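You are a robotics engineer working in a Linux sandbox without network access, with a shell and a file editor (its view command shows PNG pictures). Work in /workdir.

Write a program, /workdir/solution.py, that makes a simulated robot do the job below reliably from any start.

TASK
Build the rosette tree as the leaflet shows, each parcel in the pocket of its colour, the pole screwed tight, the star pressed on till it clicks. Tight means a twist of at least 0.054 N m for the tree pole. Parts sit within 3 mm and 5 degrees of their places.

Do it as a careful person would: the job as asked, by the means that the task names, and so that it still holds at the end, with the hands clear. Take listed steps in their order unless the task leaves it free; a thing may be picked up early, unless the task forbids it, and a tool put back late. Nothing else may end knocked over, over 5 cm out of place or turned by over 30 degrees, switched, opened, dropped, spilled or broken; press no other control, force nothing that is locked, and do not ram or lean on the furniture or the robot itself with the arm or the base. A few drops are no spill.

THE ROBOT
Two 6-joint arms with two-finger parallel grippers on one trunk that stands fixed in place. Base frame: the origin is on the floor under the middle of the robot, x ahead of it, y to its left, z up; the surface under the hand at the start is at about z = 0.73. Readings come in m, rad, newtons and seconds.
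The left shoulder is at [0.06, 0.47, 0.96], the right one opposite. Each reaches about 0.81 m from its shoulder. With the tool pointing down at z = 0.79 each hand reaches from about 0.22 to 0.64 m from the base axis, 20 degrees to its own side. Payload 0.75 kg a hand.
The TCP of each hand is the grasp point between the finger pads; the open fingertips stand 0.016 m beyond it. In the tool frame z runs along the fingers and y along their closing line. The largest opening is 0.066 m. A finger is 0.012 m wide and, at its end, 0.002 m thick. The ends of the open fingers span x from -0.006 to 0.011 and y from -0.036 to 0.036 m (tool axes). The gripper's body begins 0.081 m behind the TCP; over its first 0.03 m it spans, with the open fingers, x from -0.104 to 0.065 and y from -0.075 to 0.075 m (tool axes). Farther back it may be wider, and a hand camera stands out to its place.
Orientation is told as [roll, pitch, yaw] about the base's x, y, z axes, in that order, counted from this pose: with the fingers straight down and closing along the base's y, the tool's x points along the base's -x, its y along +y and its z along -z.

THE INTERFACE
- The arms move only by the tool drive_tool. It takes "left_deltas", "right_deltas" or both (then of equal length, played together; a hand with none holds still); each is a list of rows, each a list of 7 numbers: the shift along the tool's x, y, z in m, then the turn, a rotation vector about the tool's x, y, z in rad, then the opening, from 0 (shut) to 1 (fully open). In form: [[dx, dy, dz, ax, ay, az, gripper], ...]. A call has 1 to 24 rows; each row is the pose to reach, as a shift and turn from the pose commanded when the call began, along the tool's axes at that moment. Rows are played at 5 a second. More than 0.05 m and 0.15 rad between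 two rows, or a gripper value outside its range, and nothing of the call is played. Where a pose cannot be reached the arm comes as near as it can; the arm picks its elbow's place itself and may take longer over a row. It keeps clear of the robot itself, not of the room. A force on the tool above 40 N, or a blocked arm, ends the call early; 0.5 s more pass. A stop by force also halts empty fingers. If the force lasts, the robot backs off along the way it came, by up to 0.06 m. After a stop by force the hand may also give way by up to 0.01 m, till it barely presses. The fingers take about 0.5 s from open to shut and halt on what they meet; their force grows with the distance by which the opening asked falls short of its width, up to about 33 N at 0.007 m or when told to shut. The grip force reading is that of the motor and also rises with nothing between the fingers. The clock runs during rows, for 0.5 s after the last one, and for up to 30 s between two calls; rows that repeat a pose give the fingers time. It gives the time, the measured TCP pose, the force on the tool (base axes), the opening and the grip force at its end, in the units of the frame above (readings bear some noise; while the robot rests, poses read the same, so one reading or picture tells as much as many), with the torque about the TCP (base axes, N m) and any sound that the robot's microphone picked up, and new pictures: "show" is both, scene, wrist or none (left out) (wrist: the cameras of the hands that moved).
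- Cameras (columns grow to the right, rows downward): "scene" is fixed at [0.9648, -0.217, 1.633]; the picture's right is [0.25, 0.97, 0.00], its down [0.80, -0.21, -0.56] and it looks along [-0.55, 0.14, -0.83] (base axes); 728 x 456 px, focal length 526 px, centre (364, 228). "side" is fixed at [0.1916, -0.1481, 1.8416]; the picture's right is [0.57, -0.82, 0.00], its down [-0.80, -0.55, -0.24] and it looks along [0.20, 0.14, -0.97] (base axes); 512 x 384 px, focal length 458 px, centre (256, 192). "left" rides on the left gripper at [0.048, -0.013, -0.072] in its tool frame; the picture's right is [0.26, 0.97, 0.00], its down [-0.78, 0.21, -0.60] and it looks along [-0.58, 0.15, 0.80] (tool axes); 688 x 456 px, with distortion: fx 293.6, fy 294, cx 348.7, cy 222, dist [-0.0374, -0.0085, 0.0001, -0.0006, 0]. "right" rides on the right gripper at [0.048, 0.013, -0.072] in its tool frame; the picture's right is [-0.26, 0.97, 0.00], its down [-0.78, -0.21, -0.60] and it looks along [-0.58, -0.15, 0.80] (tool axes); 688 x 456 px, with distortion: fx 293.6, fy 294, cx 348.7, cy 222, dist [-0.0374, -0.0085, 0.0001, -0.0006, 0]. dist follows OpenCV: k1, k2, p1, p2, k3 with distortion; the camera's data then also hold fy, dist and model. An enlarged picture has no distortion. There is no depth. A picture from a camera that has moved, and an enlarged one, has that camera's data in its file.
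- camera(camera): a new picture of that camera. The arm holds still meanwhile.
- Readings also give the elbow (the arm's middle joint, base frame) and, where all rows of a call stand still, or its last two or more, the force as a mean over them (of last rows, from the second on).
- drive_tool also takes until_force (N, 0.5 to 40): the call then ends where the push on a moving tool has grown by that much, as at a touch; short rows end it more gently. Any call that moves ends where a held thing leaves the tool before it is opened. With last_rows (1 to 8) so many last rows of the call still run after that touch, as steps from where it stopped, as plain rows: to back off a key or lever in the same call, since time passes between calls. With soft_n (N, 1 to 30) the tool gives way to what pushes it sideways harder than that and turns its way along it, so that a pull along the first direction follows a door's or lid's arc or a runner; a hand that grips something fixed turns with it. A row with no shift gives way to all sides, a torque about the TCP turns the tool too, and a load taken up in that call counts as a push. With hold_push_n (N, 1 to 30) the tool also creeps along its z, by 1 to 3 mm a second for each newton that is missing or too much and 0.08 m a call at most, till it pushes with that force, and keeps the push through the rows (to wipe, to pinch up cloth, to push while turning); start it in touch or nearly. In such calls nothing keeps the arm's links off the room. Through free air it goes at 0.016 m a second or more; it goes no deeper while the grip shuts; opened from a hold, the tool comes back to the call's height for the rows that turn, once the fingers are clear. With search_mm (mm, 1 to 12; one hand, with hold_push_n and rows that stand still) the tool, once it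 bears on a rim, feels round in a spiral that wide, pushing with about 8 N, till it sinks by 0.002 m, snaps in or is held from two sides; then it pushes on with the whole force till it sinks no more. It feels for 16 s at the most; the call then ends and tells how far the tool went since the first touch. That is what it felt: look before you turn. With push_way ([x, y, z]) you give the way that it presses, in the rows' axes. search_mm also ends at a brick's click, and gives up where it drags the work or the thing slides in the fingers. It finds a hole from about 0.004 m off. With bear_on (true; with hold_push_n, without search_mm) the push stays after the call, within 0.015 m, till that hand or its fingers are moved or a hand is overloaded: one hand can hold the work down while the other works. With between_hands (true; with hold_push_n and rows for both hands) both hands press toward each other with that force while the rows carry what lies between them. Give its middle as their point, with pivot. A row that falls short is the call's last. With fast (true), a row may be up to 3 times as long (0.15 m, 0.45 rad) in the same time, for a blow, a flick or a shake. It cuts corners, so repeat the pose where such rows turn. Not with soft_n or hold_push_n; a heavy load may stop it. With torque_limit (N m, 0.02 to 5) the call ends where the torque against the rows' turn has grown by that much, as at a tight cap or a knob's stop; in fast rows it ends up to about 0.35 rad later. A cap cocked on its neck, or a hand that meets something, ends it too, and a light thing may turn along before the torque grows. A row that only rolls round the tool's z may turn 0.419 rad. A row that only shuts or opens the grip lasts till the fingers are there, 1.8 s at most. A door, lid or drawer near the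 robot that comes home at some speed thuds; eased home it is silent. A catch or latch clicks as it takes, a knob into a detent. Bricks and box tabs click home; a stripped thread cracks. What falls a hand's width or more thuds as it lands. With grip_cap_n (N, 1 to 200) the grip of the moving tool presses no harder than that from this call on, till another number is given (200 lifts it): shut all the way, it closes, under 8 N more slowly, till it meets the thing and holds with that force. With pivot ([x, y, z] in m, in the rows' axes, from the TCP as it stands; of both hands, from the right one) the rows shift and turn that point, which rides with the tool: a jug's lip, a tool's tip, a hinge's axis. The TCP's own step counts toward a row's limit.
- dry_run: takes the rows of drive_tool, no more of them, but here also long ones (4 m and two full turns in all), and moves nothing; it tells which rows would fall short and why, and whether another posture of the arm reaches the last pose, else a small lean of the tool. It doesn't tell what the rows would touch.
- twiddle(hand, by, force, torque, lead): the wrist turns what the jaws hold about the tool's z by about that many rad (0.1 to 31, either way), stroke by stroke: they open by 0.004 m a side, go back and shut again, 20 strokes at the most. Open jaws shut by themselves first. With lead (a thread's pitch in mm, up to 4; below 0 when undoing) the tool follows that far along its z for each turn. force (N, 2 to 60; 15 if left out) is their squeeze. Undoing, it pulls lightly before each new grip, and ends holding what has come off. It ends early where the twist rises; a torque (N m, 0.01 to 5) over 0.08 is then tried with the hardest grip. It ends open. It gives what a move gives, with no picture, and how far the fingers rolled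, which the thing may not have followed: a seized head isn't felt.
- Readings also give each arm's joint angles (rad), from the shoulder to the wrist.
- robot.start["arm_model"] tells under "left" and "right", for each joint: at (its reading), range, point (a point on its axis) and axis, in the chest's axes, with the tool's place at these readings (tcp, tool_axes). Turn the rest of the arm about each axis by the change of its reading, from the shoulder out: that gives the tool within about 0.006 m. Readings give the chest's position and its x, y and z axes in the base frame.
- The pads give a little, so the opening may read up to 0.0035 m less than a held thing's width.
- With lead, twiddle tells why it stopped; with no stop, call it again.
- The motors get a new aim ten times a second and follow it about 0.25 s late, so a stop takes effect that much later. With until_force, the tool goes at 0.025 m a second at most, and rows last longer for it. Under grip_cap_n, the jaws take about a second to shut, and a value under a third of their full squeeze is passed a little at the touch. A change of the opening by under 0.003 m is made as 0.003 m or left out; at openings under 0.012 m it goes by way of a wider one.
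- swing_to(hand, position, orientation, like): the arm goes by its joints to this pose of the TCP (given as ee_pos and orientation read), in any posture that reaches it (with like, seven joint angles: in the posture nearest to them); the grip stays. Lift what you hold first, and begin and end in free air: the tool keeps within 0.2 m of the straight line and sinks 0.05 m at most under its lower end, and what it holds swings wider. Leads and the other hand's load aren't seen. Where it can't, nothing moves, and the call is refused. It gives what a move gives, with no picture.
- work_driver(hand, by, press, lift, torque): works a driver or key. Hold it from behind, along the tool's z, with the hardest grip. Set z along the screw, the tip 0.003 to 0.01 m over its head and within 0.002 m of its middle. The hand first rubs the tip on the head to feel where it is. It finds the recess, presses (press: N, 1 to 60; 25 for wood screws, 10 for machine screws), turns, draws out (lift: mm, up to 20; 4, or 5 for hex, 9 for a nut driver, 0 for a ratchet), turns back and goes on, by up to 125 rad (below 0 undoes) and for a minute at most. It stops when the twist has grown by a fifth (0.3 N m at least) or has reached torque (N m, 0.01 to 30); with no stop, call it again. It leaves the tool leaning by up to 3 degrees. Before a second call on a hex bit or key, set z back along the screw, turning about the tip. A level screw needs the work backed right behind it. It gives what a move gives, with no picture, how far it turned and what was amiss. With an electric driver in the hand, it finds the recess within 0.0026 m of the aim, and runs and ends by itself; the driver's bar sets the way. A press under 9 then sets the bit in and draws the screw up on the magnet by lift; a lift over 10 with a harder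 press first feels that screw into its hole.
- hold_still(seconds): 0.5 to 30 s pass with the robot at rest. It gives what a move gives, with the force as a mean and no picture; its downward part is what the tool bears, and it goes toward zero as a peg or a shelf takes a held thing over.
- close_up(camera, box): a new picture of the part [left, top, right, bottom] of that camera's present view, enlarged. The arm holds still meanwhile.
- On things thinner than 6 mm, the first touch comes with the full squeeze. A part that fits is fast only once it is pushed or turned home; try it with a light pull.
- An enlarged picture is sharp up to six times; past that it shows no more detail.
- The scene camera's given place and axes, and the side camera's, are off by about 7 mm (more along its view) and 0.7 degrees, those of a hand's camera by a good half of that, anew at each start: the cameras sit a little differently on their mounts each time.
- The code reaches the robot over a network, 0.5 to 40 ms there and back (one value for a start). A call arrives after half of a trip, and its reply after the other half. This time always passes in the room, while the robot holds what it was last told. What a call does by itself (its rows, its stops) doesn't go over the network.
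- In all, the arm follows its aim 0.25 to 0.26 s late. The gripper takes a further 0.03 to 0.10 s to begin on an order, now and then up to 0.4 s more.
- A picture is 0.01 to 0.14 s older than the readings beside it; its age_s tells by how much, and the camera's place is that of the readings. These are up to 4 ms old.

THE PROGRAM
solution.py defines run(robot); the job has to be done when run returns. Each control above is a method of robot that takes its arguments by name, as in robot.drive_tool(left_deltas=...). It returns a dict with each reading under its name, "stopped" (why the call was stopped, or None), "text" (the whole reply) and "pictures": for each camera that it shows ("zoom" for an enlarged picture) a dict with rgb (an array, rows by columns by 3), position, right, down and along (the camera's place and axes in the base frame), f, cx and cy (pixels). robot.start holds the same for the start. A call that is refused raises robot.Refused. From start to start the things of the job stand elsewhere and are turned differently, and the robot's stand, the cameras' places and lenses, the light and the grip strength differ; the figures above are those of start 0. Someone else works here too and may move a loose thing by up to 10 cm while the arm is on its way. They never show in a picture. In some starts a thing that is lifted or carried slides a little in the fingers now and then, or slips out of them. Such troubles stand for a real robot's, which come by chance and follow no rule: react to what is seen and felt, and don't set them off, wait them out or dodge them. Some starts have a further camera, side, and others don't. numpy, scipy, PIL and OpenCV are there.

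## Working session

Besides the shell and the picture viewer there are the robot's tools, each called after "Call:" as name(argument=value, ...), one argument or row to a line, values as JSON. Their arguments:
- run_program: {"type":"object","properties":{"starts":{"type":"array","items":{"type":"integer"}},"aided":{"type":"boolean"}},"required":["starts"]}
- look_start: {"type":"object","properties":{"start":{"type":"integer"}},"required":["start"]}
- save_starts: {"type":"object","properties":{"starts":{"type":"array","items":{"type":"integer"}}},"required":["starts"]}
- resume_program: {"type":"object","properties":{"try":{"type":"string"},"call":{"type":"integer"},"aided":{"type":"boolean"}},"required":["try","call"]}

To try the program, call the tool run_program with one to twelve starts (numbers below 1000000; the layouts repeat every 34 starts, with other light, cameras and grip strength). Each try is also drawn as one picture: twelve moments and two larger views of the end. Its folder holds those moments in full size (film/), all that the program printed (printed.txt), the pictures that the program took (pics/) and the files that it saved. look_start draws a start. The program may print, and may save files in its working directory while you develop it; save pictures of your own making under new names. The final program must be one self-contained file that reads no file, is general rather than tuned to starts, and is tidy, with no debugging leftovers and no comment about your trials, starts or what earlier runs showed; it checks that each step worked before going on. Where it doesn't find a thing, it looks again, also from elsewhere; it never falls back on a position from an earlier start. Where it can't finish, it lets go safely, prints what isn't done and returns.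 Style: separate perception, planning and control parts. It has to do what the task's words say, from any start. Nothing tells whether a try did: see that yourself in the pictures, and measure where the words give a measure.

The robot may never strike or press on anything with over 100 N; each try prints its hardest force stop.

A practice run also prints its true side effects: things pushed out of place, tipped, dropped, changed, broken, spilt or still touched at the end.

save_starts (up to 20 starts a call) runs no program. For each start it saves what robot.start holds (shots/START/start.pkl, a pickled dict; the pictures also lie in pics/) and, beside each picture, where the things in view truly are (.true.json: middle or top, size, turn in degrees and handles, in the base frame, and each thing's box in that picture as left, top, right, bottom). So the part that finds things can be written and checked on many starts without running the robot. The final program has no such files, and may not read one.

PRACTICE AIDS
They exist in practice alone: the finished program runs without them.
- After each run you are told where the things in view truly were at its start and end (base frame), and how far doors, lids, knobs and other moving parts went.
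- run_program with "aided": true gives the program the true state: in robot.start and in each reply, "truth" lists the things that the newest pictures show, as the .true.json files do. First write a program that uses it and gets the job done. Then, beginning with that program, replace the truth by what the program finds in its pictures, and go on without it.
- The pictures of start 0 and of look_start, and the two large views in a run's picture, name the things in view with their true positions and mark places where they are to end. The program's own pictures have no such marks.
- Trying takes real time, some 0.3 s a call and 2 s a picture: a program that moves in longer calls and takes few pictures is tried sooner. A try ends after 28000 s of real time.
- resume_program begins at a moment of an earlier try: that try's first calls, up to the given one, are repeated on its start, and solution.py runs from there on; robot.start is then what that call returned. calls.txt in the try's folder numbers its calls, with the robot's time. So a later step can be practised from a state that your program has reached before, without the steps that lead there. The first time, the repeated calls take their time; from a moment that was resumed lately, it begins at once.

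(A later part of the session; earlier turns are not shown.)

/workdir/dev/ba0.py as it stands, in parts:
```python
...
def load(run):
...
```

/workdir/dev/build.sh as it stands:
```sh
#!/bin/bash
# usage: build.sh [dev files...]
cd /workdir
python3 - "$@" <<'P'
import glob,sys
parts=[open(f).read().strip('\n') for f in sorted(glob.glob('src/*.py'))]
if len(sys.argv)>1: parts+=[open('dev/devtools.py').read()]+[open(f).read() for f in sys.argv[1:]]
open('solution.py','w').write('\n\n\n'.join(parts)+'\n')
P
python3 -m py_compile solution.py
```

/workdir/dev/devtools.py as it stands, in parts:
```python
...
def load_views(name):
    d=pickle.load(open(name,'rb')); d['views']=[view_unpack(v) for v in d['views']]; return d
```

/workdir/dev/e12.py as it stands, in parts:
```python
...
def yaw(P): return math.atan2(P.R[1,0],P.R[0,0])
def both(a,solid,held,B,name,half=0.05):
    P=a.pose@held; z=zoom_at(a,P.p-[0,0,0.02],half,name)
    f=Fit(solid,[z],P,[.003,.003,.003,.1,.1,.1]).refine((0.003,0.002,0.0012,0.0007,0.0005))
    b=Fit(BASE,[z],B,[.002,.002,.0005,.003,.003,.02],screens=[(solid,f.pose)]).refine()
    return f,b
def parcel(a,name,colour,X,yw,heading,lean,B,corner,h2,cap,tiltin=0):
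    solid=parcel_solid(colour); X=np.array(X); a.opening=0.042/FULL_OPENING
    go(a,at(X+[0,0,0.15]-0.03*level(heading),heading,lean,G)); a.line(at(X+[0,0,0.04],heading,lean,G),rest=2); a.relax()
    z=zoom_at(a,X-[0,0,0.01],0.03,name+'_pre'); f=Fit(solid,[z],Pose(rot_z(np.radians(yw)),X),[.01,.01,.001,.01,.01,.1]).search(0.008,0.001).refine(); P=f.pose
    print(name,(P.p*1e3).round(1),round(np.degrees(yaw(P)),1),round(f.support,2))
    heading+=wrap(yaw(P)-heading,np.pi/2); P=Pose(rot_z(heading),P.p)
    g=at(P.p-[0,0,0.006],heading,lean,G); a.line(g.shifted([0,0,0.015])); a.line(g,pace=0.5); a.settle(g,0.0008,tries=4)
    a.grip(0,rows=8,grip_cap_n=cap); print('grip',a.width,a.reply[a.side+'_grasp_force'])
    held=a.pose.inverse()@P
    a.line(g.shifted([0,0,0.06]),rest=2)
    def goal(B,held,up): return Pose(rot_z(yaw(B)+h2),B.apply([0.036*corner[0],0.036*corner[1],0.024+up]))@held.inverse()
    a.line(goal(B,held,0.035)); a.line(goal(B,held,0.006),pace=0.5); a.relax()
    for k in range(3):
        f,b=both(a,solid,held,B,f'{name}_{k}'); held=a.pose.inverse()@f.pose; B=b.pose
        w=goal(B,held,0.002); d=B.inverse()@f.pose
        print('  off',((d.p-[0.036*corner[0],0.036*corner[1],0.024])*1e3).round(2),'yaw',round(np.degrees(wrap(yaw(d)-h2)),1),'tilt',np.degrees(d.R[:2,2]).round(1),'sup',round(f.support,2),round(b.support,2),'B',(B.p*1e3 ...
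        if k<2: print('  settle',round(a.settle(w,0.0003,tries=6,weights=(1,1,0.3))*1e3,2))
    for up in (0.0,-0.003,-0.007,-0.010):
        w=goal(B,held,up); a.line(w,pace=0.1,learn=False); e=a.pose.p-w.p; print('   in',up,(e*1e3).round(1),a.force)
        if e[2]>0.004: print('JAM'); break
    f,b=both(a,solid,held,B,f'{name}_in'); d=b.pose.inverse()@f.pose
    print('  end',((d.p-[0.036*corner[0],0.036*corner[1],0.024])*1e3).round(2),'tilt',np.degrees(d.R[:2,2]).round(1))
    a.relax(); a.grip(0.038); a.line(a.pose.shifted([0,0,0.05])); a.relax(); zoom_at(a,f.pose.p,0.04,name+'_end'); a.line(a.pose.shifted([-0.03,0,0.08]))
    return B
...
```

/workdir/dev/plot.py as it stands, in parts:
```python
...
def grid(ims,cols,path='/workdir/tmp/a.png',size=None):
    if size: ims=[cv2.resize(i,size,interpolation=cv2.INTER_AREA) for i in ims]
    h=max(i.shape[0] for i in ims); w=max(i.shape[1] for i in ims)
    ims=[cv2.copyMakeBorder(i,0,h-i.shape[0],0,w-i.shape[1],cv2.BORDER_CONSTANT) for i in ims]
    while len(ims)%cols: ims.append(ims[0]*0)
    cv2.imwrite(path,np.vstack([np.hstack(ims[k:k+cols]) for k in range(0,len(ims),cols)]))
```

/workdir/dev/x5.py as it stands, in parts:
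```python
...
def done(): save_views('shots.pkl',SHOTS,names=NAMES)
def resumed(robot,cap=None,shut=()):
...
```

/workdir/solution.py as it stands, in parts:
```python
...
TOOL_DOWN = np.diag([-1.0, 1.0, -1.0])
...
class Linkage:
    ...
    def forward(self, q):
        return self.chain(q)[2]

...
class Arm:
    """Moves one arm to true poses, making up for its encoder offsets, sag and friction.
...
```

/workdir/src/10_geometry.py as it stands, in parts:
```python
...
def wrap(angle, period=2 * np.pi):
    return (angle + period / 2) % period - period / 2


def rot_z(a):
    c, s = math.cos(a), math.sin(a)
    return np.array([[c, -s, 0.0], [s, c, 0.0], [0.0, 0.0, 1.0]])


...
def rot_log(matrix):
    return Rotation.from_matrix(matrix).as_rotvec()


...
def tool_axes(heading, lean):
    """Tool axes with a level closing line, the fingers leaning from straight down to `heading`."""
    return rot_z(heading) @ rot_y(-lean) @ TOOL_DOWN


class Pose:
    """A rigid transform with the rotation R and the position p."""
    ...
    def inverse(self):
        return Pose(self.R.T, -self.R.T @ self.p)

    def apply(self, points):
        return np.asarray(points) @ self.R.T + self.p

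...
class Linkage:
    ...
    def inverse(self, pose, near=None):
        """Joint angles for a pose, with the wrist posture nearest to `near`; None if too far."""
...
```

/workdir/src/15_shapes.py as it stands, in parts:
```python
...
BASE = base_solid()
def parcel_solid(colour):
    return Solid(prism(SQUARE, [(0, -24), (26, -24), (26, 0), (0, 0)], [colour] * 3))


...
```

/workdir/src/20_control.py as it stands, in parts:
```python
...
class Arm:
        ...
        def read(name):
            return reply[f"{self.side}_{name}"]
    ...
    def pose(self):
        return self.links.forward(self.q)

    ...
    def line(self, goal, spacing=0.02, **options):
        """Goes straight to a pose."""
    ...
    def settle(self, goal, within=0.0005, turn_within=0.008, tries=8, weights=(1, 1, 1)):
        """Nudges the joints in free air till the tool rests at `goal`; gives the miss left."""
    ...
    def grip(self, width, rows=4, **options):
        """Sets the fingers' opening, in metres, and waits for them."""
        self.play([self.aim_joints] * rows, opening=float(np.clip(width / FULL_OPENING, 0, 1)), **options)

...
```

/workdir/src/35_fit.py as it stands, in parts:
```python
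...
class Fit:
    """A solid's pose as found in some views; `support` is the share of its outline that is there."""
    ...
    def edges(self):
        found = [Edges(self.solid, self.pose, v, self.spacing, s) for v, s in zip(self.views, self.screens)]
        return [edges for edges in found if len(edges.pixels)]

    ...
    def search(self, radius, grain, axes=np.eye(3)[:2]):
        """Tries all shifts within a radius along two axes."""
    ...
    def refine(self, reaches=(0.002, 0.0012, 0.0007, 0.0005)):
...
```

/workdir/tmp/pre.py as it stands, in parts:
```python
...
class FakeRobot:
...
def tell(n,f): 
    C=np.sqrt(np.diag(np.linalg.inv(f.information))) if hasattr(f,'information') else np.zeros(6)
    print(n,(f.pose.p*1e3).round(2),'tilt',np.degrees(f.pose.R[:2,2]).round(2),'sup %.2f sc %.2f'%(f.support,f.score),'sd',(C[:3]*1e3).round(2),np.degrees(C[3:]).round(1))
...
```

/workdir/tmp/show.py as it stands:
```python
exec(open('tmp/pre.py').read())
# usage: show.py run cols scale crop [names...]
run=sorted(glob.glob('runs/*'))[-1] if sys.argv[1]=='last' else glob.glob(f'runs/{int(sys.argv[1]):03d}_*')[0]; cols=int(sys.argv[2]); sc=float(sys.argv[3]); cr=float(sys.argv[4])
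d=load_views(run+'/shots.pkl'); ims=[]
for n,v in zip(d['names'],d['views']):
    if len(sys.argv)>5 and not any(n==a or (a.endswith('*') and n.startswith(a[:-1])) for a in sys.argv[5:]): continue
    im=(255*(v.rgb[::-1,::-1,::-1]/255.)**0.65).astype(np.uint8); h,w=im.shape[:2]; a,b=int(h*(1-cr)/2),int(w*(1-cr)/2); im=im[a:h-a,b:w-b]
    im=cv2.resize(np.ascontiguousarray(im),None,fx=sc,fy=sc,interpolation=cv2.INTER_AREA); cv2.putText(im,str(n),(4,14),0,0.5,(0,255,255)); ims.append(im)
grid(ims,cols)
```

Call:
run_program(
  starts=[5],
)

```text
start 5: the program ran to its end; ended at 60 s after 52 calls; force stops 0; side effects: tr parcel is still touched; tr pole is still touched; picture: runs/022_start5/film.png
truly, at the start (base frame, m): red toy parcel middle [0.36, -0.136, 0.751], turned 157.0 degrees; blue toy parcel middle [0.276, 0.049, 0.751], turned -32.0 degrees; red toy parcel middle [0.569, -0.052, 0.751], turned -116.0 degrees; blue toy parcel middle [0.545, -0.234, 0.751], turned 135.0 degrees; tree trunk middle [0.567, 0.004, 0.764], turned -104.0 degrees; giant green rosette middle [0.532, 0.202, 0.751], turned -90.0 degrees; red spacer bead middle [0.443, 0.367, 0.735], turned 123.0 degrees; huge cream rosette middle [0.571, -0.416, 0.749], turned -99.0 degrees; red spacer bead middle [0.367, 0.095, 0.744], turned 81.0 degrees; large green rosette middle [0.442, -0.217, 0.75], turned -90.0 degrees; red spacer bead middle [0.251, 0.173, 0.744], turned -5.0 degrees; medium cream rosette middle [0.442, 0.09, 0.75], turned -90.0 degrees; red spacer bead middle [0.256, -0.035, 0.744], turned -129.0 degrees; small green rosette middle [0.395, -0.4, 0.75], turned 68.0 degrees; red spacer bead middle [0.302, -0.008, 0.744], turned -50.0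 degrees; little cream rosette middle [0.328, 0.219, 0.749], turned 49.0 degrees
truly, at the end (base frame, m): red toy parcel middle [0.509, -0.095, 0.765], turned -179.0 degrees; blue toy parcel middle [0.276, 0.049, 0.751], turned -33.0 degrees; red toy parcel middle [0.569, -0.052, 0.751], turned -116.0 degrees; blue toy parcel middle [0.493, -0.163, 0.808], turned 79.0 degrees; tree trunk middle [0.567, 0.004, 0.764], turned -104.0 degrees; giant green rosette middle [0.532, 0.202, 0.751], turned -90.0 degrees; red spacer bead middle [0.443, 0.367, 0.735], turned 123.0 degrees; huge cream rosette middle [0.571, -0.416, 0.749], turned -99.0 degrees; red spacer bead middle [0.367, 0.095, 0.744], turned 81.0 degrees; large green rosette middle [0.442, -0.217, 0.75], turned -90.0 degrees; red spacer bead middle [0.251, 0.173, 0.744], turned -5.0 degrees; medium cream rosette middle [0.442, 0.09, 0.75], turned -90.0 degrees; red spacer bead middle [0.256, -0.035, 0.744], turned -129.0 degrees; small green rosette middle [0.395, -0.4, 0.75], turned 68.0 degrees; red spacer bead middle [0.302, -0.008, 0.744], turned -50.0 degrees; little cream rosette middle [0.328, 0.219, 0.749], turned 49.0 degrees
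p1 [ 357.3 -138.9  762.5] 156.1 0.93
grip 0.0257 4.4
  off [-0.23  1.38  6.56] yaw 0.6 tilt [-0.8 -2.3] sup 0.81 0.57 B [473.2 -65.3 760.1] held [2.5 0.8 2.6] 0.0257
  settle 1.39
  off [-0.49  1.95  2.69] yaw 0.0 tilt [-1.5  0.4] sup 0.8 0.58 B [473.4 -65.4 759.7] held [2.1 0.7 3.7] 0.0257
  settle 0.83
  off [-1.28  0.28  1.24] yaw -0.5 tilt [-0.  0.] sup 0.79 0.58 B [473.6 -65.5 759.8] held [2.3 1.  3.8] 0.0257
   in 0.0 [-0.9 -0.1 -0.1] [-20.5 -12.7   3.2]
   in -0.003 [-1.7  0.5  0.4] [4.8 5.5 6.7]
   in -0.007 [-1.5  1.   3.6] [-20.5 -13.8   7.5]
   in -0.01 [-1.4  1.6  4.3] [-20.5 -13.3   7.9]
JAM
  end [-1.13  0.26 -1.65] tilt [-0.8 -1.2]
p2 [ 541.1 -240.3  761.2] 134.2 0.83
grip 0.0251 8.5
the right arm was stopped: stopped in row 10 (right hand): the arm was blocked (hand on something outside); the commanded pose is now the measured one
```

```bash
cd /workdir && python3 tmp/show.py last 3 0.72 1.0 'p1*'; cp tmp/a.png tmp/b.png; ls runs/*/log.pkl; python3 - <<'E'
exec(open('tmp/pre.py').read())
for f in sorted(glob.glob('runs/01*/log.pkl')):
    L=pickle.load(open(f,'rb')); print(f,len(L),type(L[0]),len(L[0]))
L=pickle.load(open(sorted(glob.glob('runs/01*/log.pkl'))[-1],'rb'))
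for b in range(0,len(L),22):
    S=L[b:b+22]; j=S[0][0]; m0=S[0][3][j]
    print('j',j,S[0][1]); print(' c',np.array([(s[2][j]-m0)*1e3 for s in S]).round(1)); print(' m',np.array([(s[3][j]-m0)*1e3 for s in S]).round(1))
E
```

```text
runs/003_start5/log.pkl
runs/004_start0/log.pkl
runs/004_start5/log.pkl
runs/004_start8/log.pkl
runs/005_start5/log.pkl
runs/010_start5/log.pkl
runs/011_start5/log.pkl
runs/010_start5/log.pkl 180 <class 'tuple'> 7
runs/011_start5/log.pkl 198 <class 'tuple'> 7
j 0 1
 c [-0.5 -0.5 -0.5  3.   4.   5.   6.   7.   8.   9.  10.  11.  11.  11.  11.  11.  24.  24.  24.  21.  21.  21. ]
 m [ 0.  -0.1 -0.2 -0.2  2.   2.2  4.1  4.4  6.7  7.9  8.6  9.4 10.1 10.2 10.3 10.8 20.6 20.5 20.6 20.9 20.9 20.8]
j 1 1
 c [-24.7 -24.7 -24.7  -4.6  -3.6  -2.6  -1.6  -0.6   0.4   1.4   2.4   3.4   3.4   3.4   3.4   3.4  16.6  16.6  16.6  -3.1  -3.1  -3.1]
 m [ 0.  -0.3 -0.   0.   0.2  1.4  2.3  2.7  3.1  5.7  5.9  7.8 10.3 10.7 10.7 11.2 20.4 21.6 21.7 22.3 22.1 22.4]
j 2 -1
 c [ -5.1  -5.1  -5.1 -10.8 -11.8 -12.8 -13.8 -14.8 -15.8 -16.8 -17.8 -18.8 -18.8 -18.8 -18.8 -18.8 -32.6 -32.6 -32.6 -26.  -26.  -26. ]
 m [  0.   -0.3  -0.1  -0.4  -1.4  -1.7  -3.9  -4.7  -9.2 -10.3 -10.6 -10.7 -10.8 -11.4 -11.6 -11.9 -19.2 -20.7 -20.7 -22.  -22.1 -22.1]
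j 4 1
 c [-1.5 -1.5 -1.5  2.8  3.8  4.8  5.8  6.8  7.8  8.8  9.8 10.8 10.8 10.8 10.8 10.8 25.7 25.7 25.7 22.9 22.9 22.9]
 m [ 0.   0.1  0.1  0.   0.  -0.   0.1 10.2 11.9 11.9 11.8 11.8 13.2 13.  13.  13.  21.7 24.1 24.2 30.8 30.8 31.4]
j 1 -1
 c [-24.9 -24.9 -24.9 -45.2 -46.2 -47.2 -48.2 -49.2 -50.2 -51.2 -52.2 -53.2 -53.2 -53.2 -53.2 -53.2 -64.4 -64.4 -64.4 -45.6 -45.6 -45.6]
 m [  0.    0.2   0.1  -0.6  -1.1  -1.4  -1.8  -3.2  -3.6  -6.5  -6.9  -7.2  -8.1  -8.5  -9.   -9.2 -20.  -20.4 -20.8 -20.8 -21.  -20.9]
j 0 -1
 c [  0.4   0.4   0.4  -2.4  -3.4  -4.4  -5.4  -6.4  -7.4  -8.4  -9.4 -10.4 -10.4 -10.4 -10.4 -10.4 -20.8 -20.8 -20.8 -17.2 -17.2 -17.2]
 m [  0.   -0.   -0.   -0.2  -0.3  -2.7  -2.9  -4.9  -5.   -6.2  -7.4  -7.7  -7.8  -8.1  -8.2  -8.4 -16.1 -17.5 -17.6 -17.7 -17.6 -17.7]
j 2 1
 c [-4.6 -4.6 -4.6 -0.7  0.3  1.3  2.3  3.3  4.3  5.3  6.3  7.3  7.3  7.3  7.3  7.3 17.5 17.5 17.5 13.1 13.1 13.1]
 m [ 0.  -0.8 -0.8 -0.6  0.4  4.9  5.   5.6  5.8  6.   6.3  6.6  6.7  7.7  7.2  7.3 17.3 18.3 18.5 19.4 19.2 18.9]
j 4 -1
 c [ -1.3  -1.3  -1.3  -5.1  -6.1  -7.1  -8.1  -9.1 -10.1 -11.1 -12.1 -13.1 -13.1 -13.1 -13.1 -13.1 -20.6 -20.6 -20.6 -15.4 -15.4 -15.4]
 m [  0.   -0.4   0.3   0.2   0.3   1.7  -4.8  -4.8  -4.7  -4.7  -4.8  -4.7  -5.2  -5.1  -5.1  -5.1  -6.9  -7.  -14.1 -14.  -14.1 -14.1]
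j 3 1
 c [-0.5 -0.5 -0.5  3.5  4.5  5.5  6.5  7.5  8.5  9.5 10.5 11.5 11.5 11.5 11.5 11.5 23.2 23.2 23.2 23.  23.  23. ]
 m [ 0.   0.  -0.   2.6  2.7  2.7  2.6  7.8  7.8  7.8  7.9  9.7  9.7  9.7  9.7  9.7 21.9 23.6 23.5 23.6 23.6 23.6]
```

View /workdir/tmp/b.png

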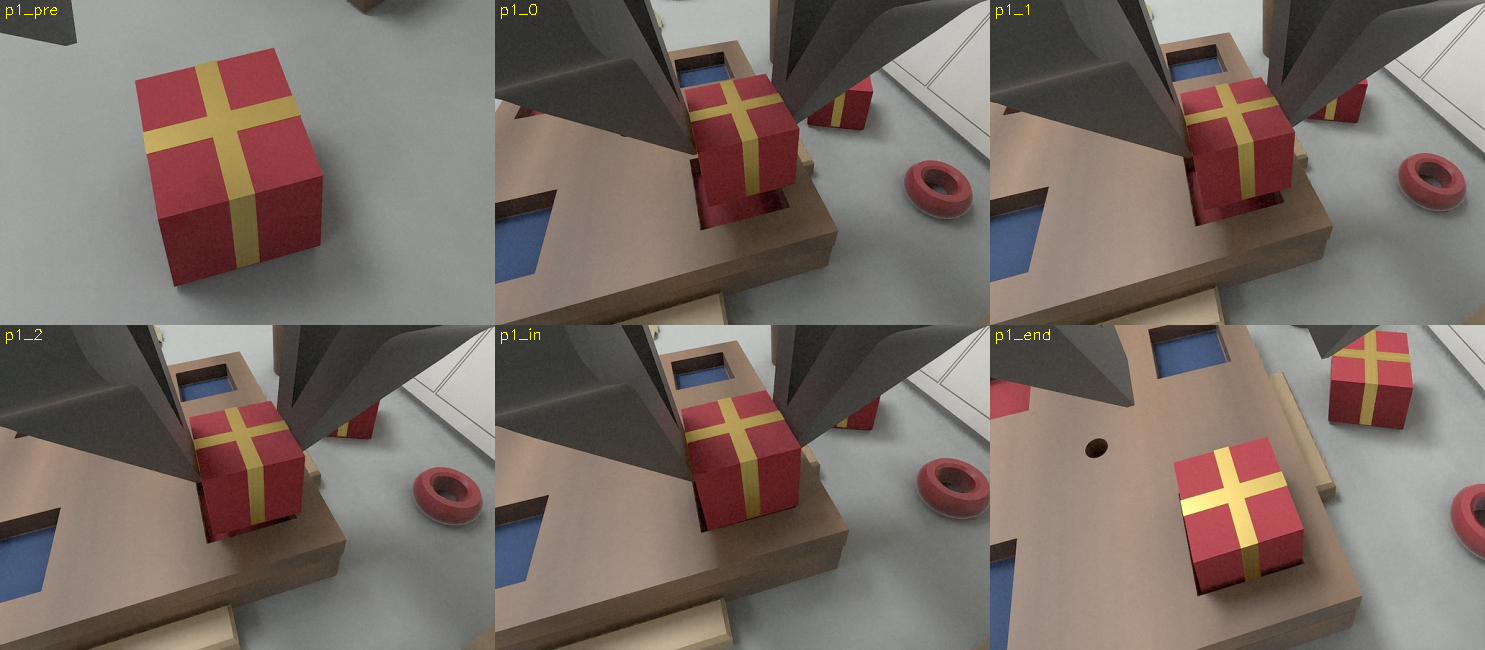

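```bash
cd /workdir && python3 - <<'E'
exec(open('tmp/pre.py').read())
d=load_views('runs/022_start5/shots.pkl'); V=dict(zip(d['names'],d['views'])); ims=[]
solid=parcel_solid('red')
for n,z in(('p1_2',0.7855),('p1_in',0.7815),('p1_end',0.776)):
    v=V[n]; f=Fit(solid,[v],Pose(rot_z(np.pi/2),[0.5085,-0.101,z]),[.003,.003,.003,.1,.1,.1]).search(0.003,0.0005).refine((0.003,0.002,0.0012,0.0007,0.0005))
    b=Fit(BASE,[v],Pose(None,[0.4735,-0.0655,0.7598]),[.002,.002,.0005,.003,.003,.02],screens=[(solid,f.pose)]).refine()
    tell(n,f); tell('base',b); print(np.degrees(rot_log(b.pose.R)),((b.pose.inverse()@f.pose).p*1e3).round(2))
    v.rgb=(255*(v.rgb/255.)**0.6).astype(np.uint8)
    im=cv2.resize(v.rgb[...,::-1],None,fx=2,fy=2,interpolation=cv2.INTER_CUBIC)
    for F,c in((f,(0,255,255)),(b,(0,255,0))):
        for p in (F.edges()[0].pixels+0.5)*2-0.5: cv2.circle(im,tuple((p*16).astype(int).tolist()),14,c,-1,cv2.LINE_AA,4)
    ims.append(np.ascontiguousarray(im[::-1,::-1][60:860,420:1000]))
grid(ims,3)
E
```

```text
p1_2 [ 507.81 -101.82  784.79] tilt [ 0.13 -0.05] sup 0.78 sc 0.56 sd [0.09 0.31 0.39] [0.4 0.7 0.5]
base [473.59 -65.54 759.81] tilt [ 0.04 -0.07] sup 0.58 sc 0.00 sd [0.15 0.14 0.18] [0.1 0.1 0.1]
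[ 0.0662  0.0392 -1.0197] [ 34.84 -35.64  25.05]
p1_in [ 507.47 -101.97  782.26] tilt [ 0.36 -1.44] sup 0.76 sc 0.59 sd [0.09 0.24 0.28] [0.4 0.6 0.5]
base [472.94 -65.51 759.77] tilt [0.08 0.02] sup 0.65 sc 0.00 sd [0.14 0.15 0.19] [0.1 0.1 0.1]
[-0.0182  0.0749 -0.822 ] [ 35.02 -35.97  22.52]
p1_end [ 506.36 -101.74  775.92] tilt [ 0.39 -0.05] sup 0.80 sc 0.57 sd [0.05 0.15 0.28] [0.4 0.5 0.3]
base [472.88 -65.52 759.63] tilt [0.03 0.03] sup 0.37 sc 0.00 sd [0.15 0.14 0.23] [0.1 0.2 0.1]
[-0.0287  0.0249 -0.6442] [ 33.88 -35.85  16.29]
```

View /workdir/tmp/a.png

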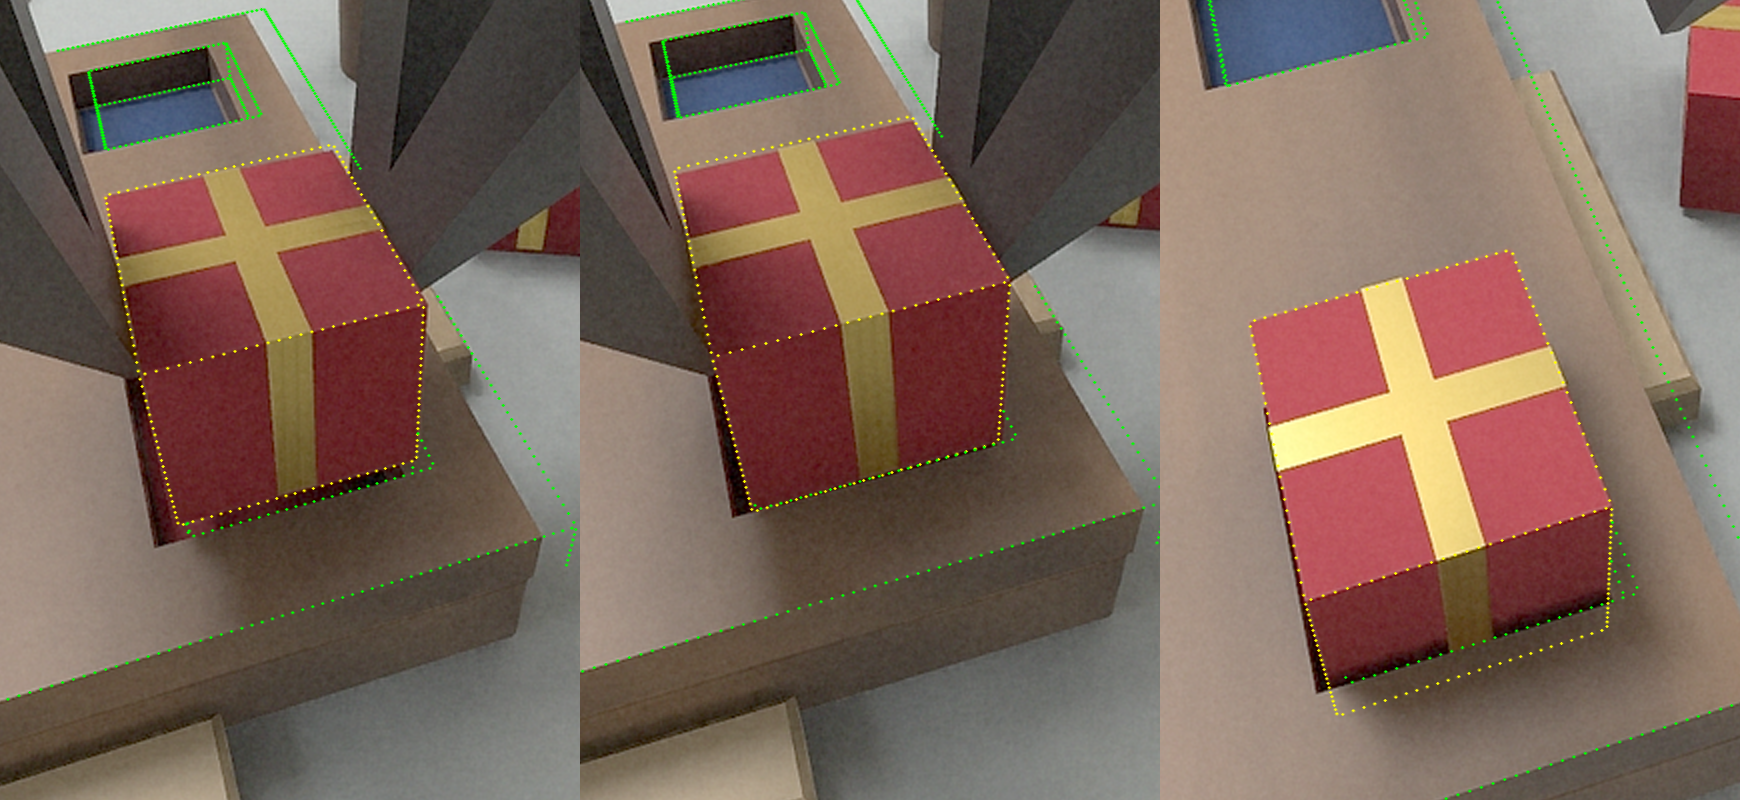

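```bash
cd /workdir && sed -n '/^def run/,$p' runs/010_start5/solution.py; python3 - <<'E'
exec(open('tmp/pre.py').read())
a=Arm(FakeRobot(5),'right')
for run,blocks in(('011',(3,7)),('010',(3,7))):
  L=pickle.load(open(f'runs/{run}_start5/log.pkl','rb')); n=len(L)//9
  for b in blocks:
    S=L[b*n:b*n+n]; print(run,'j',S[0][0],S[0][1]); m0=S[0][3]
    for s in S:
        P=a.links.forward(s[2]); 
        print((P.p*1e3).round(1),Rotation.from_matrix(P.R@TOOL_DOWN).as_euler('xyz').round(4),((s[2]-m0)*1e3)[s[0]].round(1),((s[3]-m0)*1e3).round(1))
E
```

```text
def run(robot):
    global ARMS
    robot=Rec(robot); l,r=ARMS=arms5(robot)
    l.swing(park(l)); r.swing(r.solve(Pose(tool_axes(0.6,0.5),[0.46,-0.1,0.85])))
    log=[]
    for j,way in((0,1),(1,1),(2,-1),(4,1),(1,-1)):
        r.relax(); c=r.aim_joints.copy(); w=np.eye(6)[j]*way
        c[j]=(r.motor-r.lag(r.q,w))[j]+way*0.004
        for k in range(36):
            if k<24: c=c+w*0.0005
            r.play([c]*(1 if k<12 else 3)); log.append((j,way,c.copy(),r.motor.copy(),r.reply['right_ee_pos'],r.reply['t'],r.force))
    pickle.dump(log,open('log.pkl','wb'))

011 j 4 1
[458.6 -76.2 868.2] [ 0.0171 -0.5582  0.6415] -1.5 [0. 0. 0. 0. 0. 0.]
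[458.6 -76.2 868.2] [ 0.0171 -0.5582  0.6415] -1.5 [ 0.2  0.  -0.  -0.2  0.1  0.1]
[458.6 -76.2 868.2] [ 0.0171 -0.5582  0.6415] -1.5 [ 0.2  0.  -0.  -0.2  0.1  0.1]
[458.1 -76.8 867.7] [ 0.0159 -0.5541  0.6415] 2.8 [ 0.2 -0.5  0.3 -0.2  0.   0.1]
[458.  -76.9 867.6] [ 0.0156 -0.5532  0.6415] 3.8 [ 0.2 -0.5  0.3 -0.2  0.   0.1]
[457.9 -77.  867.5] [ 0.0153 -0.5522  0.6416] 4.8 [ 0.3 -0.6  0.2 -0.2 -0.   0.1]
[457.8 -77.2 867.4] [ 0.0151 -0.5512  0.6416] 5.8 [ 0.3 -0.6  0.5 -0.2  0.1  0.1]
[457.7 -77.3 867.3] [ 0.0148 -0.5503  0.6416] 6.8 [-0.  -1.1  1.3 -0.2 10.2  0.1]
[457.6 -77.5 867.2] [ 0.0145 -0.5493  0.6416] 7.8 [ 0.  -0.9  0.5 -0.1 11.9  0.1]
[457.5 -77.6 867.1] [ 0.0142 -0.5483  0.6416] 8.8 [-0.1 -1.1  0.4 -0.2 11.9  0. ]
[457.4 -77.7 867. ] [ 0.014  -0.5474  0.6416] 9.8 [-0.1 -1.1  0.1 -0.2 11.8  0. ]
[457.3 -77.9 866.9] [ 0.0137 -0.5464  0.6417] 10.8 [ 0.  -1.2 -0.1 -0.2 11.8  0. ]
[457.3 -77.9 866.9] [ 0.0137 -0.5464  0.6417] 10.8 [-0.  -1.1 -0.9 -0.2 13.2  0. ]
[457.3 -77.9 866.9] [ 0.0137 -0.5464  0.6417] 10.8 [ 0.2 -0.9 -1.4 -0.1 13.   0.1]
[457.3 -77.9 866.9] [ 0.0137 -0.5464  0.6417] 10.8 [-0.1 -1.  -1.3  0.  13.  -0. ]
[457.3 -77.9 866.9] [ 0.0137 -0.5464  0.6417] 10.8 [-0.2 -1.1 -1.4  0.  13.  -0.1]
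[455.9 -80.  865.4] [ 0.0096 -0.532   0.6419] 25.7 [ 0.1 -1.1 -1.2  0.1 21.7 -0. ]
[455.9 -80.  865.4] [ 0.0096 -0.532   0.6419] 25.7 [ 0.1 -1.1 -1.   0.1 24.1  0. ]
[455.9 -80.  865.4] [ 0.0096 -0.532   0.6419] 25.7 [ 0.2 -1.2 -0.8  0.2 24.2  0. ]
[456.3 -79.2 866.7] [ 0.0109 -0.5369  0.6417] 22.9 [-0.  -1.3 -1.4  0.  30.8 -0. ]
[456.3 -79.2 866.7] [ 0.0109 -0.5369  0.6417] 22.9 [-0.  -1.4 -1.7  0.  30.8 -0. ]
[456.3 -79.2 866.7] [ 0.0109 -0.5369  0.6417] 22.9 [-0.  -1.2 -2.7  0.  31.4 -0. ]
011 j 4 -1
[459.3 -89.8 873.9] [ 0.0119 -0.5275  0.6223] -1.3 [0. 0. 0. 0. 0. 0.]
[459.3 -89.8 873.9] [ 0.0119 -0.5275  0.6223] -1.3 [-0.2  0.6 -0.6 -0.1 -0.4 -0. ]
[459.3 -89.8 873.9] [ 0.0119 -0.5275  0.6223] -1.3 [-0.2  0.9 -1.3 -0.   0.3 -0. ]
[459.7 -89.3 874.3] [ 0.0129 -0.5311  0.6223] -5.1 [-0.1  0.8 -1.4 -0.   0.2 -0. ]
[459.8 -89.1 874.4] [ 0.0132 -0.5321  0.6222] -6.1 [-0.2  0.6 -1.6 -0.1  0.3 -0.1]
[459.9 -89.  874.5] [ 0.0135 -0.5331  0.6222] -7.1 [-0.   0.6 -2.4 -0.   1.7 -0. ]
[460.  -88.9 874.6] [ 0.0137 -0.534   0.6222] -8.1 [ 0.1 -0.3 -1.8 -6.1 -4.8  5. ]
[460.1 -88.7 874.7] [ 0.014  -0.535   0.6222] -9.1 [ 0.2 -0.2 -2.  -6.1 -4.8  5.1]
[460.2 -88.6 874.8] [ 0.0143 -0.536   0.6222] -10.1 [ 0.2 -0.2 -1.7 -6.1 -4.7  5.1]
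[460.3 -88.4 874.9] [ 0.0145 -0.5369  0.6222] -11.1 [ 0.4 -0.3 -1.6 -7.2 -4.7  6.9]
[460.4 -88.3 875. ] [ 0.0148 -0.5379  0.6221] -12.1 [ 0.5 -0.2 -1.8 -7.1 -4.8  6.9]
[460.5 -88.2 875.1] [ 0.0151 -0.5389  0.6221] -13.1 [ 0.5 -0.4 -1.8 -7.1 -4.7  6.9]
[460.5 -88.2 875.1] [ 0.0151 -0.5389  0.6221] -13.1 [ 0.7 -0.7 -1.5 -7.2 -5.2  6.9]
[460.5 -88.2 875.1] [ 0.0151 -0.5389  0.6221] -13.1 [ 0.9 -0.9 -1.5 -7.1 -5.1  6.9]
[460.5 -88.2 875.1] [ 0.0151 -0.5389  0.6221] -13.1 [ 0.9 -1.  -1.5 -7.1 -5.1  6.9]
[460.5 -88.2 875.1] [ 0.0151 -0.5389  0.6221] -13.1 [ 1.  -0.9 -1.6 -7.1 -5.1  6.9]
[461.3 -87.1 875.8] [ 0.0171 -0.546   0.622 ] -20.6 [ 1.1 -0.8 -1.4  0.2 -6.9  3.3]
[461.3 -87.1 875.8] [ 0.0171 -0.546   0.622 ] -20.6 [ 1.1 -0.8 -1.7  0.2 -7.   3.3]
[461.3 -87.1 875.8] [ 0.0171 -0.546   0.622 ] -20.6 [  0.9  -0.7  -1.6   0.3 -14.1  -1.6]
[460.8 -87.  876.4] [ 0.0155 -0.5436  0.6244] -15.4 [  0.9  -0.9  -1.6   0.3 -14.   -1.7]
[460.8 -87.  876.4] [ 0.0155 -0.5436  0.6244] -15.4 [  1.   -0.8  -1.8   0.3 -14.1  -1.6]
[460.8 -87.  876.4] [ 0.0155 -0.5436  0.6244] -15.4 [  1.   -0.8  -1.8   0.3 -14.1  -1.6]
010 j 1 1
[453.7 -84.3 851.6] [ 0.011  -0.523   0.6377] -4.8 [0. 0. 0. 0. 0. 0.]
[453.7 -84.3 851.6] [ 0.011  -0.523   0.6377] -4.8 [ 0.   0.5 -0.3 -0.   0.   0. ]
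[453.7 -84.3 851.6] [ 0.011  -0.523   0.6377] -4.8 [ 0.   1.  -0.7  0.   0.2  0. ]
[453.7 -84.3 851.6] [ 0.011  -0.523   0.6377] -4.8 [ 0.   1.2 -0.7  0.   0.2  0. ]
[453.7 -84.3 851.6] [ 0.011  -0.523   0.6377] -4.8 [ 0.1  1.8 -0.9  0.  -0.1  0. ]
[453.7 -84.3 851.6] [ 0.011  -0.523   0.6377] -4.8 [ 0.1  2.  -0.9  0.  -0.1  0. ]
[453.7 -84.3 851.6] [ 0.011  -0.523   0.6377] -4.8 [ 0.   2.3 -0.3  0.1 -1.5  0. ]
[453.7 -84.3 851.6] [ 0.011  -0.523   0.6377] -4.8 [ 0.2  2.5 -0.3  0.1 -1.5  0.1]
[453.7 -84.3 851.6] [ 0.011  -0.523   0.6377] -4.8 [ 0.2  2.7 -0.3  0.1 -1.5  0.1]
[453.7 -84.3 851.6] [ 0.011  -0.523   0.6377] -4.8 [ 0.   3.  -0.5  0.1 -1.7  0. ]
[453.7 -84.3 851.6] [ 0.011  -0.523   0.6377] -4.8 [ 0.   3.2 -0.5  0.1 -1.7  0. ]
[453.7 -84.3 851.6] [ 0.011  -0.523   0.6377] -4.8 [ 0.   3.5 -0.5 -0.  -1.8  0.1]
[456.8 -79.6 864.6] [ 0.0249 -0.5502  0.6298] -15.7 [ 0.5  2.9 -3.2  3.5 -2.1  0.6]
[456.9 -79.5 864.8] [ 0.025  -0.5507  0.6298] -16.2 [ 0.4  2.8 -3.6  3.5 -3.3  1.3]
[457.  -79.4 865. ] [ 0.0251 -0.5512  0.6297] -16.7 [ 0.5  2.8 -4.   3.5 -3.4  1.3]
[457.1 -79.3 865.1] [ 0.0252 -0.5517  0.6297] -17.2 [ 0.3  2.9 -4.5  3.4 -3.6  1.3]
[457.2 -79.1 865.3] [ 0.0253 -0.5522  0.6296] -17.7 [ 0.4  2.7 -4.7  3.3 -4.   1.1]
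[457.4 -79.  865.5] [ 0.0254 -0.5527  0.6296] -18.2 [ 0.5  2.9 -5.8  3.3 -3.4  1.1]
[457.5 -78.9 865.7] [ 0.0255 -0.5532  0.6295] -18.7 [ 0.3  3.1 -6.3  3.  -3.5  1.2]
[457.6 -78.8 865.9] [ 0.0256 -0.5537  0.6295] -19.2 [ 0.3  2.9 -6.8  2.9 -3.8  1.2]
010 j 4 1
[456.6 -79.9 868. ] [ 0.0215 -0.5418  0.6281] 2.0 [0. 0. 0. 0. 0. 0.]
[456.6 -79.9 868. ] [ 0.0215 -0.5418  0.6281] 2.0 [ 0.1  0.1 -0.1  0.  -0.1  0. ]
[456.6 -79.9 868. ] [ 0.0215 -0.5418  0.6281] 2.0 [ 0.1 -0.1 -0.1  0.  -0.   0. ]
[456.6 -79.9 868. ] [ 0.0215 -0.5418  0.6281] 2.0 [ 0.1 -0.1 -0.1  0.  -0.   0. ]
[456.7 -78.6 882.8] [ 0.0305 -0.5679  0.623 ] -49.6 [-0.1 -6.2 -0.1  3.6  2.  -0.3]
[456.7 -78.6 883. ] [ 0.0306 -0.5684  0.623 ] -50.1 [-0.1 -6.8 -0.1  3.6  2.2 -0.3]
[456.7 -78.6 883.3] [ 0.0307 -0.5689  0.6229] -50.6 [-0.1 -7.4  0.3  3.6  2.2 -0.3]
[456.8 -78.5 883.6] [ 0.0308 -0.5694  0.6229] -51.1 [ 0.2 -7.9  0.2  3.7  4.  -0.3]
[456.8 -78.5 883.9] [ 0.0309 -0.5699  0.6228] -51.6 [ 0.2 -8.8  0.3  3.7  4.  -0.3]
[456.8 -78.5 884.2] [ 0.031  -0.5704  0.6227] -52.1 [-0.3 -9.3  0.1  3.5  3.7 -0.4]
[456.8 -78.5 884.4] [ 0.0311 -0.5709  0.6227] -52.6 [-0.3 -9.8  0.1  3.5  3.9 -0.4]
[456.9 -78.4 884.7] [ 0.0312 -0.5714  0.6226] -53.1 [ -0.4 -10.   -0.1   3.5   4.8  -0.4]
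[456.9 -78.4 885. ] [ 0.0313 -0.5718  0.6226] -53.6 [ -0.3 -10.6   0.    3.8   7.1  -0.2]
[456.9 -78.4 885.3] [ 0.0314 -0.5723  0.6225] -54.1 [ -0.  -11.3   0.2   3.7   6.7  -0.4]
[456.9 -78.4 885.5] [ 0.0315 -0.5728  0.6225] -54.6 [ -0.1 -11.6  -0.2   3.8   6.7  -0.2]
[457.  -78.3 885.8] [ 0.0316 -0.5733  0.6224] -55.1 [  0.2 -11.7  -0.8   3.9   8.2  -0.2]
[457.  -78.3 886.1] [ 0.0318 -0.5738  0.6223] -55.6 [  0.6 -13.7  -1.2  -8.1   3.4  10.2]
[457.  -78.3 886.4] [ 0.0319 -0.5743  0.6223] -56.1 [  0.7 -14.4  -0.7  -8.1   3.5  10.2]
[457.1 -78.2 886.7] [ 0.032  -0.5748  0.6222] -56.6 [  0.9 -14.9  -0.6  -8.3   3.6   9.8]
[457.1 -78.2 886.9] [ 0.0321 -0.5753  0.6222] -57.1 [  0.9 -16.    1.   -8.3   1.5   9.9]
```

```bash
cd /workdir && grep -n "close_up" runs/022_start5/calls.txt | head -3; python3 - <<'E'
s=open('dev/e12.py').read()
s=s[:s.index('def parcel(')].replace("screens=[(solid,f.pose)]).refine()","screens=[(solid,f.pose)]).search(0.004,0.0005).refine()")
s+='''
def run(robot):
    robot,l,r=resumed(robot,shut=['right']); a=r; solid=parcel_solid('red'); corner=(1,-1); h2=np.pi/2
    B=Pose(None,[0.4712,-0.0655,0.7598]); held=Pose(tool_axes(0,0.3).T,[0.0025,0.0008,0.0026])
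    def goal(B,held,up,off): return Pose(rot_z(yaw(B)+h2),B.apply([0.036*corner[0]+off[0],0.036*corner[1]+off[1],0.024+up]))@held.inverse()
    def see(name):
        nonlocal B,held
        f,b=both(a,solid,held,B,name); held=a.pose.inverse()@f.pose; B=b.pose; d=B.inverse()@f.pose
        return f"{((d.apply([0,0,-0.024])-[0.036*corner[0],0.036*corner[1],0])*1e3).round(1)} y{np.degrees(wrap(yaw(d)-h2)):.0f} t{np.degrees(d.R[:2,2]).round(0)} s{f.support:.1f},{b.support:.1f}"
    a.grip(0,rows=4,grip_cap_n=9)
    for k,off in enumerate([(0,0),(0.8,0),(0,0.8),(-1.4,0),(0,-1.4),(1.4,1.4),(2,0),(0,2),(-2.6,0)]):
        off=np.array(off)/1e3
        a.line(goal(B,held,0.010,off),pace=0.3); a.line(goal(B,held,0.003,off),pace=0.2); see(f'a{k}')
        e=a.settle(goal(B,held,0.0015,off),0.0004,tries=5,weights=(1,1,0.3)); print(k,f'e{e*1e3:.1f}',see(f'b{k}'),end=' ')
        for up in (-0.002,-0.007):
            w=goal(B,held,up,off); a.line(w,pace=0.1,learn=False); e=a.pose.p-w.p; print('|',(e*1e3).round(1),end=' ')
        print('>>',see(f'c{k}'),(B.p[:2]*1e3).round(1))
    done()
'''
open('dev/e13.py','w').write(s)
E
dev/build.sh dev/x5.py dev/e13.py
```

```text
9:9 11.8 s close_up
17:17 23.2 s close_up
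24:24 28.9 s close_up
```

Call:
resume_program(
  try="022_start5",
  call=17,
)

```text
start 5: the program ran to its end; ended at 102 s after 101 calls; force stops 0; side effects: tr plinth is still touched; tr parcel is still touched; picture: runs/023_start5/film.png
truly, at the start (base frame, m): red toy parcel middle [0.36, -0.136, 0.751], turned 157.0 degrees; blue toy parcel middle [0.276, 0.049, 0.751], turned -32.0 degrees; red toy parcel middle [0.569, -0.052, 0.751], turned -116.0 degrees; blue toy parcel middle [0.545, -0.234, 0.751], turned 135.0 degrees; tree trunk middle [0.567, 0.004, 0.764], turned -104.0 degrees; giant green rosette middle [0.532, 0.202, 0.751], turned -90.0 degrees; red spacer bead middle [0.443, 0.367, 0.735], turned 123.0 degrees; huge cream rosette middle [0.571, -0.416, 0.749], turned -99.0 degrees; red spacer bead middle [0.367, 0.095, 0.744], turned 81.0 degrees; large green rosette middle [0.442, -0.217, 0.75], turned -90.0 degrees; red spacer bead middle [0.251, 0.173, 0.744], turned -5.0 degrees; medium cream rosette middle [0.442, 0.09, 0.75], turned -90.0 degrees; red spacer bead middle [0.256, -0.035, 0.744], turned -129.0 degrees; small green rosette middle [0.395, -0.4, 0.75], turned 68.0 degrees; red spacer bead middle [0.302, -0.008, 0.744], turned -50.0 degrees; little cream rosette middle [0.328, 0.219, 0.749], turned 49.0 degrees
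truly, at the end (base frame, m): red toy parcel middle [0.507, -0.096, 0.767], turned 180.0 degrees; blue toy parcel middle [0.276, 0.049, 0.751], turned -33.0 degrees; red toy parcel middle [0.569, -0.052, 0.751], turned -116.0 degrees; blue toy parcel middle [0.545, -0.234, 0.751], turned 135.0 degrees; tree trunk middle [0.567, 0.004, 0.764], turned -104.0 degrees; giant green rosette middle [0.532, 0.202, 0.751], turned -90.0 degrees; red spacer bead middle [0.443, 0.367, 0.735], turned 123.0 degrees; huge cream rosette middle [0.571, -0.417, 0.749], turned -100.0 degrees; red spacer bead middle [0.367, 0.095, 0.744], turned 81.0 degrees; large green rosette middle [0.442, -0.217, 0.75], turned -90.0 degrees; red spacer bead middle [0.251, 0.173, 0.744], turned -5.0 degrees; medium cream rosette middle [0.442, 0.09, 0.75], turned -90.0 degrees; red spacer bead middle [0.256, -0.035, 0.744], turned -129.0 degrees; small green rosette middle [0.395, -0.4, 0.75], turned 68.0 degrees; red spacer bead middle [0.302, -0.008, 0.744], turned -50.0 degrees; little cream rosette middle [0.328, 0.219, 0.749], turned 49.0 degrees
0 e0.3 [-0.1  0.   0.3] y-0 t[ 0. -0.] s0.8,0.9 | [ 1.6 -0.9  1. ] | [ 1.7 -0.1  5.2] >> [ 1.5 -0.5 -0.9] y0 t[0. 1.] s0.8,0.8 [469.8 -65.1]
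1 e0.8 [-0.7 -2.7  2.5] y0 t[1. 3.] s0.7,0.9 | [ 0.  -0.2  1.8] | [0.4 0.2 6.1] >> [-0.7 -1.5  1.1] y2 t[3. 1.] s0.6,0.9 [470.3 -65.4]
2 e0.7 [-1.2 -0.   3.5] y0 t[2. 0.] s0.4,0.9 | [1.6 0.8 6. ] | [2.5 1.7 9.8] >> [4.7 3.8 2.4] y-0 t[-5. -0.] s0.6,0.9 [470.1 -65.2]
3 e0.2 [-0.9 -2.6  2.4] y-1 t[-2.  2.] s0.7,0.9 | [ 1.6 -0.6  4. ] | [2.9 0.8 9. ] >> [ 2.9  5.3 -0. ] y-1 t[-1. -2.] s0.8,0.9 [470.1 -65. ]
4 e0.2 [ 0.2 -2.   1.7] y0 t[-0.  2.] s0.8,0.9 | [0.9 0.7 1.2] | [0.2 1.4 0.9] >> [ 0.4 -0.4 -5.6] y0 t[-1.  0.] s0.7,0.9 [470.2 -65.2]
5 e1.7 [2.4 1.9 4.3] y0 t[-1.  0.] s0.7,0.9 | [-0.6 -0.   0.2] | [-0.1  0.4  4.8] >> [ 1.2  2.2 -1.4] y0 t[-1. -1.] s0.7,0.9 [470.6 -65.1]
6 e0.3 [2.4 0.1 1.5] y-0 t[-0.  0.] s0.8,0.9 | [-0.   0.4  1.7] | [1.4 1.1 5.8] >> [ 3.9  0.6 -0.3] y-1 t[-2.  0.] s0.8,0.9 [470.5 -64.9]
7 e0.3 [ 0.1  2.5 -0.6] y0 t[-0.  1.] s0.7,0.9 | [1.  0.3 0.5] | [0.4 0.3 2.1] >> [ 0.9  4.8 -6.9] y0 t[-1. -0.] s0.8,0.4 [469.4 -68.7]
8 e0.4 [-3.  -1.8  1.6] y1 t[0. 1.] s0.8,0.9 | [ 0.9 -0.3  3. ] | [ 1.3 -0.8  2. ] >> [-0.6  0.3 -5.7] y-0 t[-1. -0.] s0.7,0.9 [470.3 -65.6]
```

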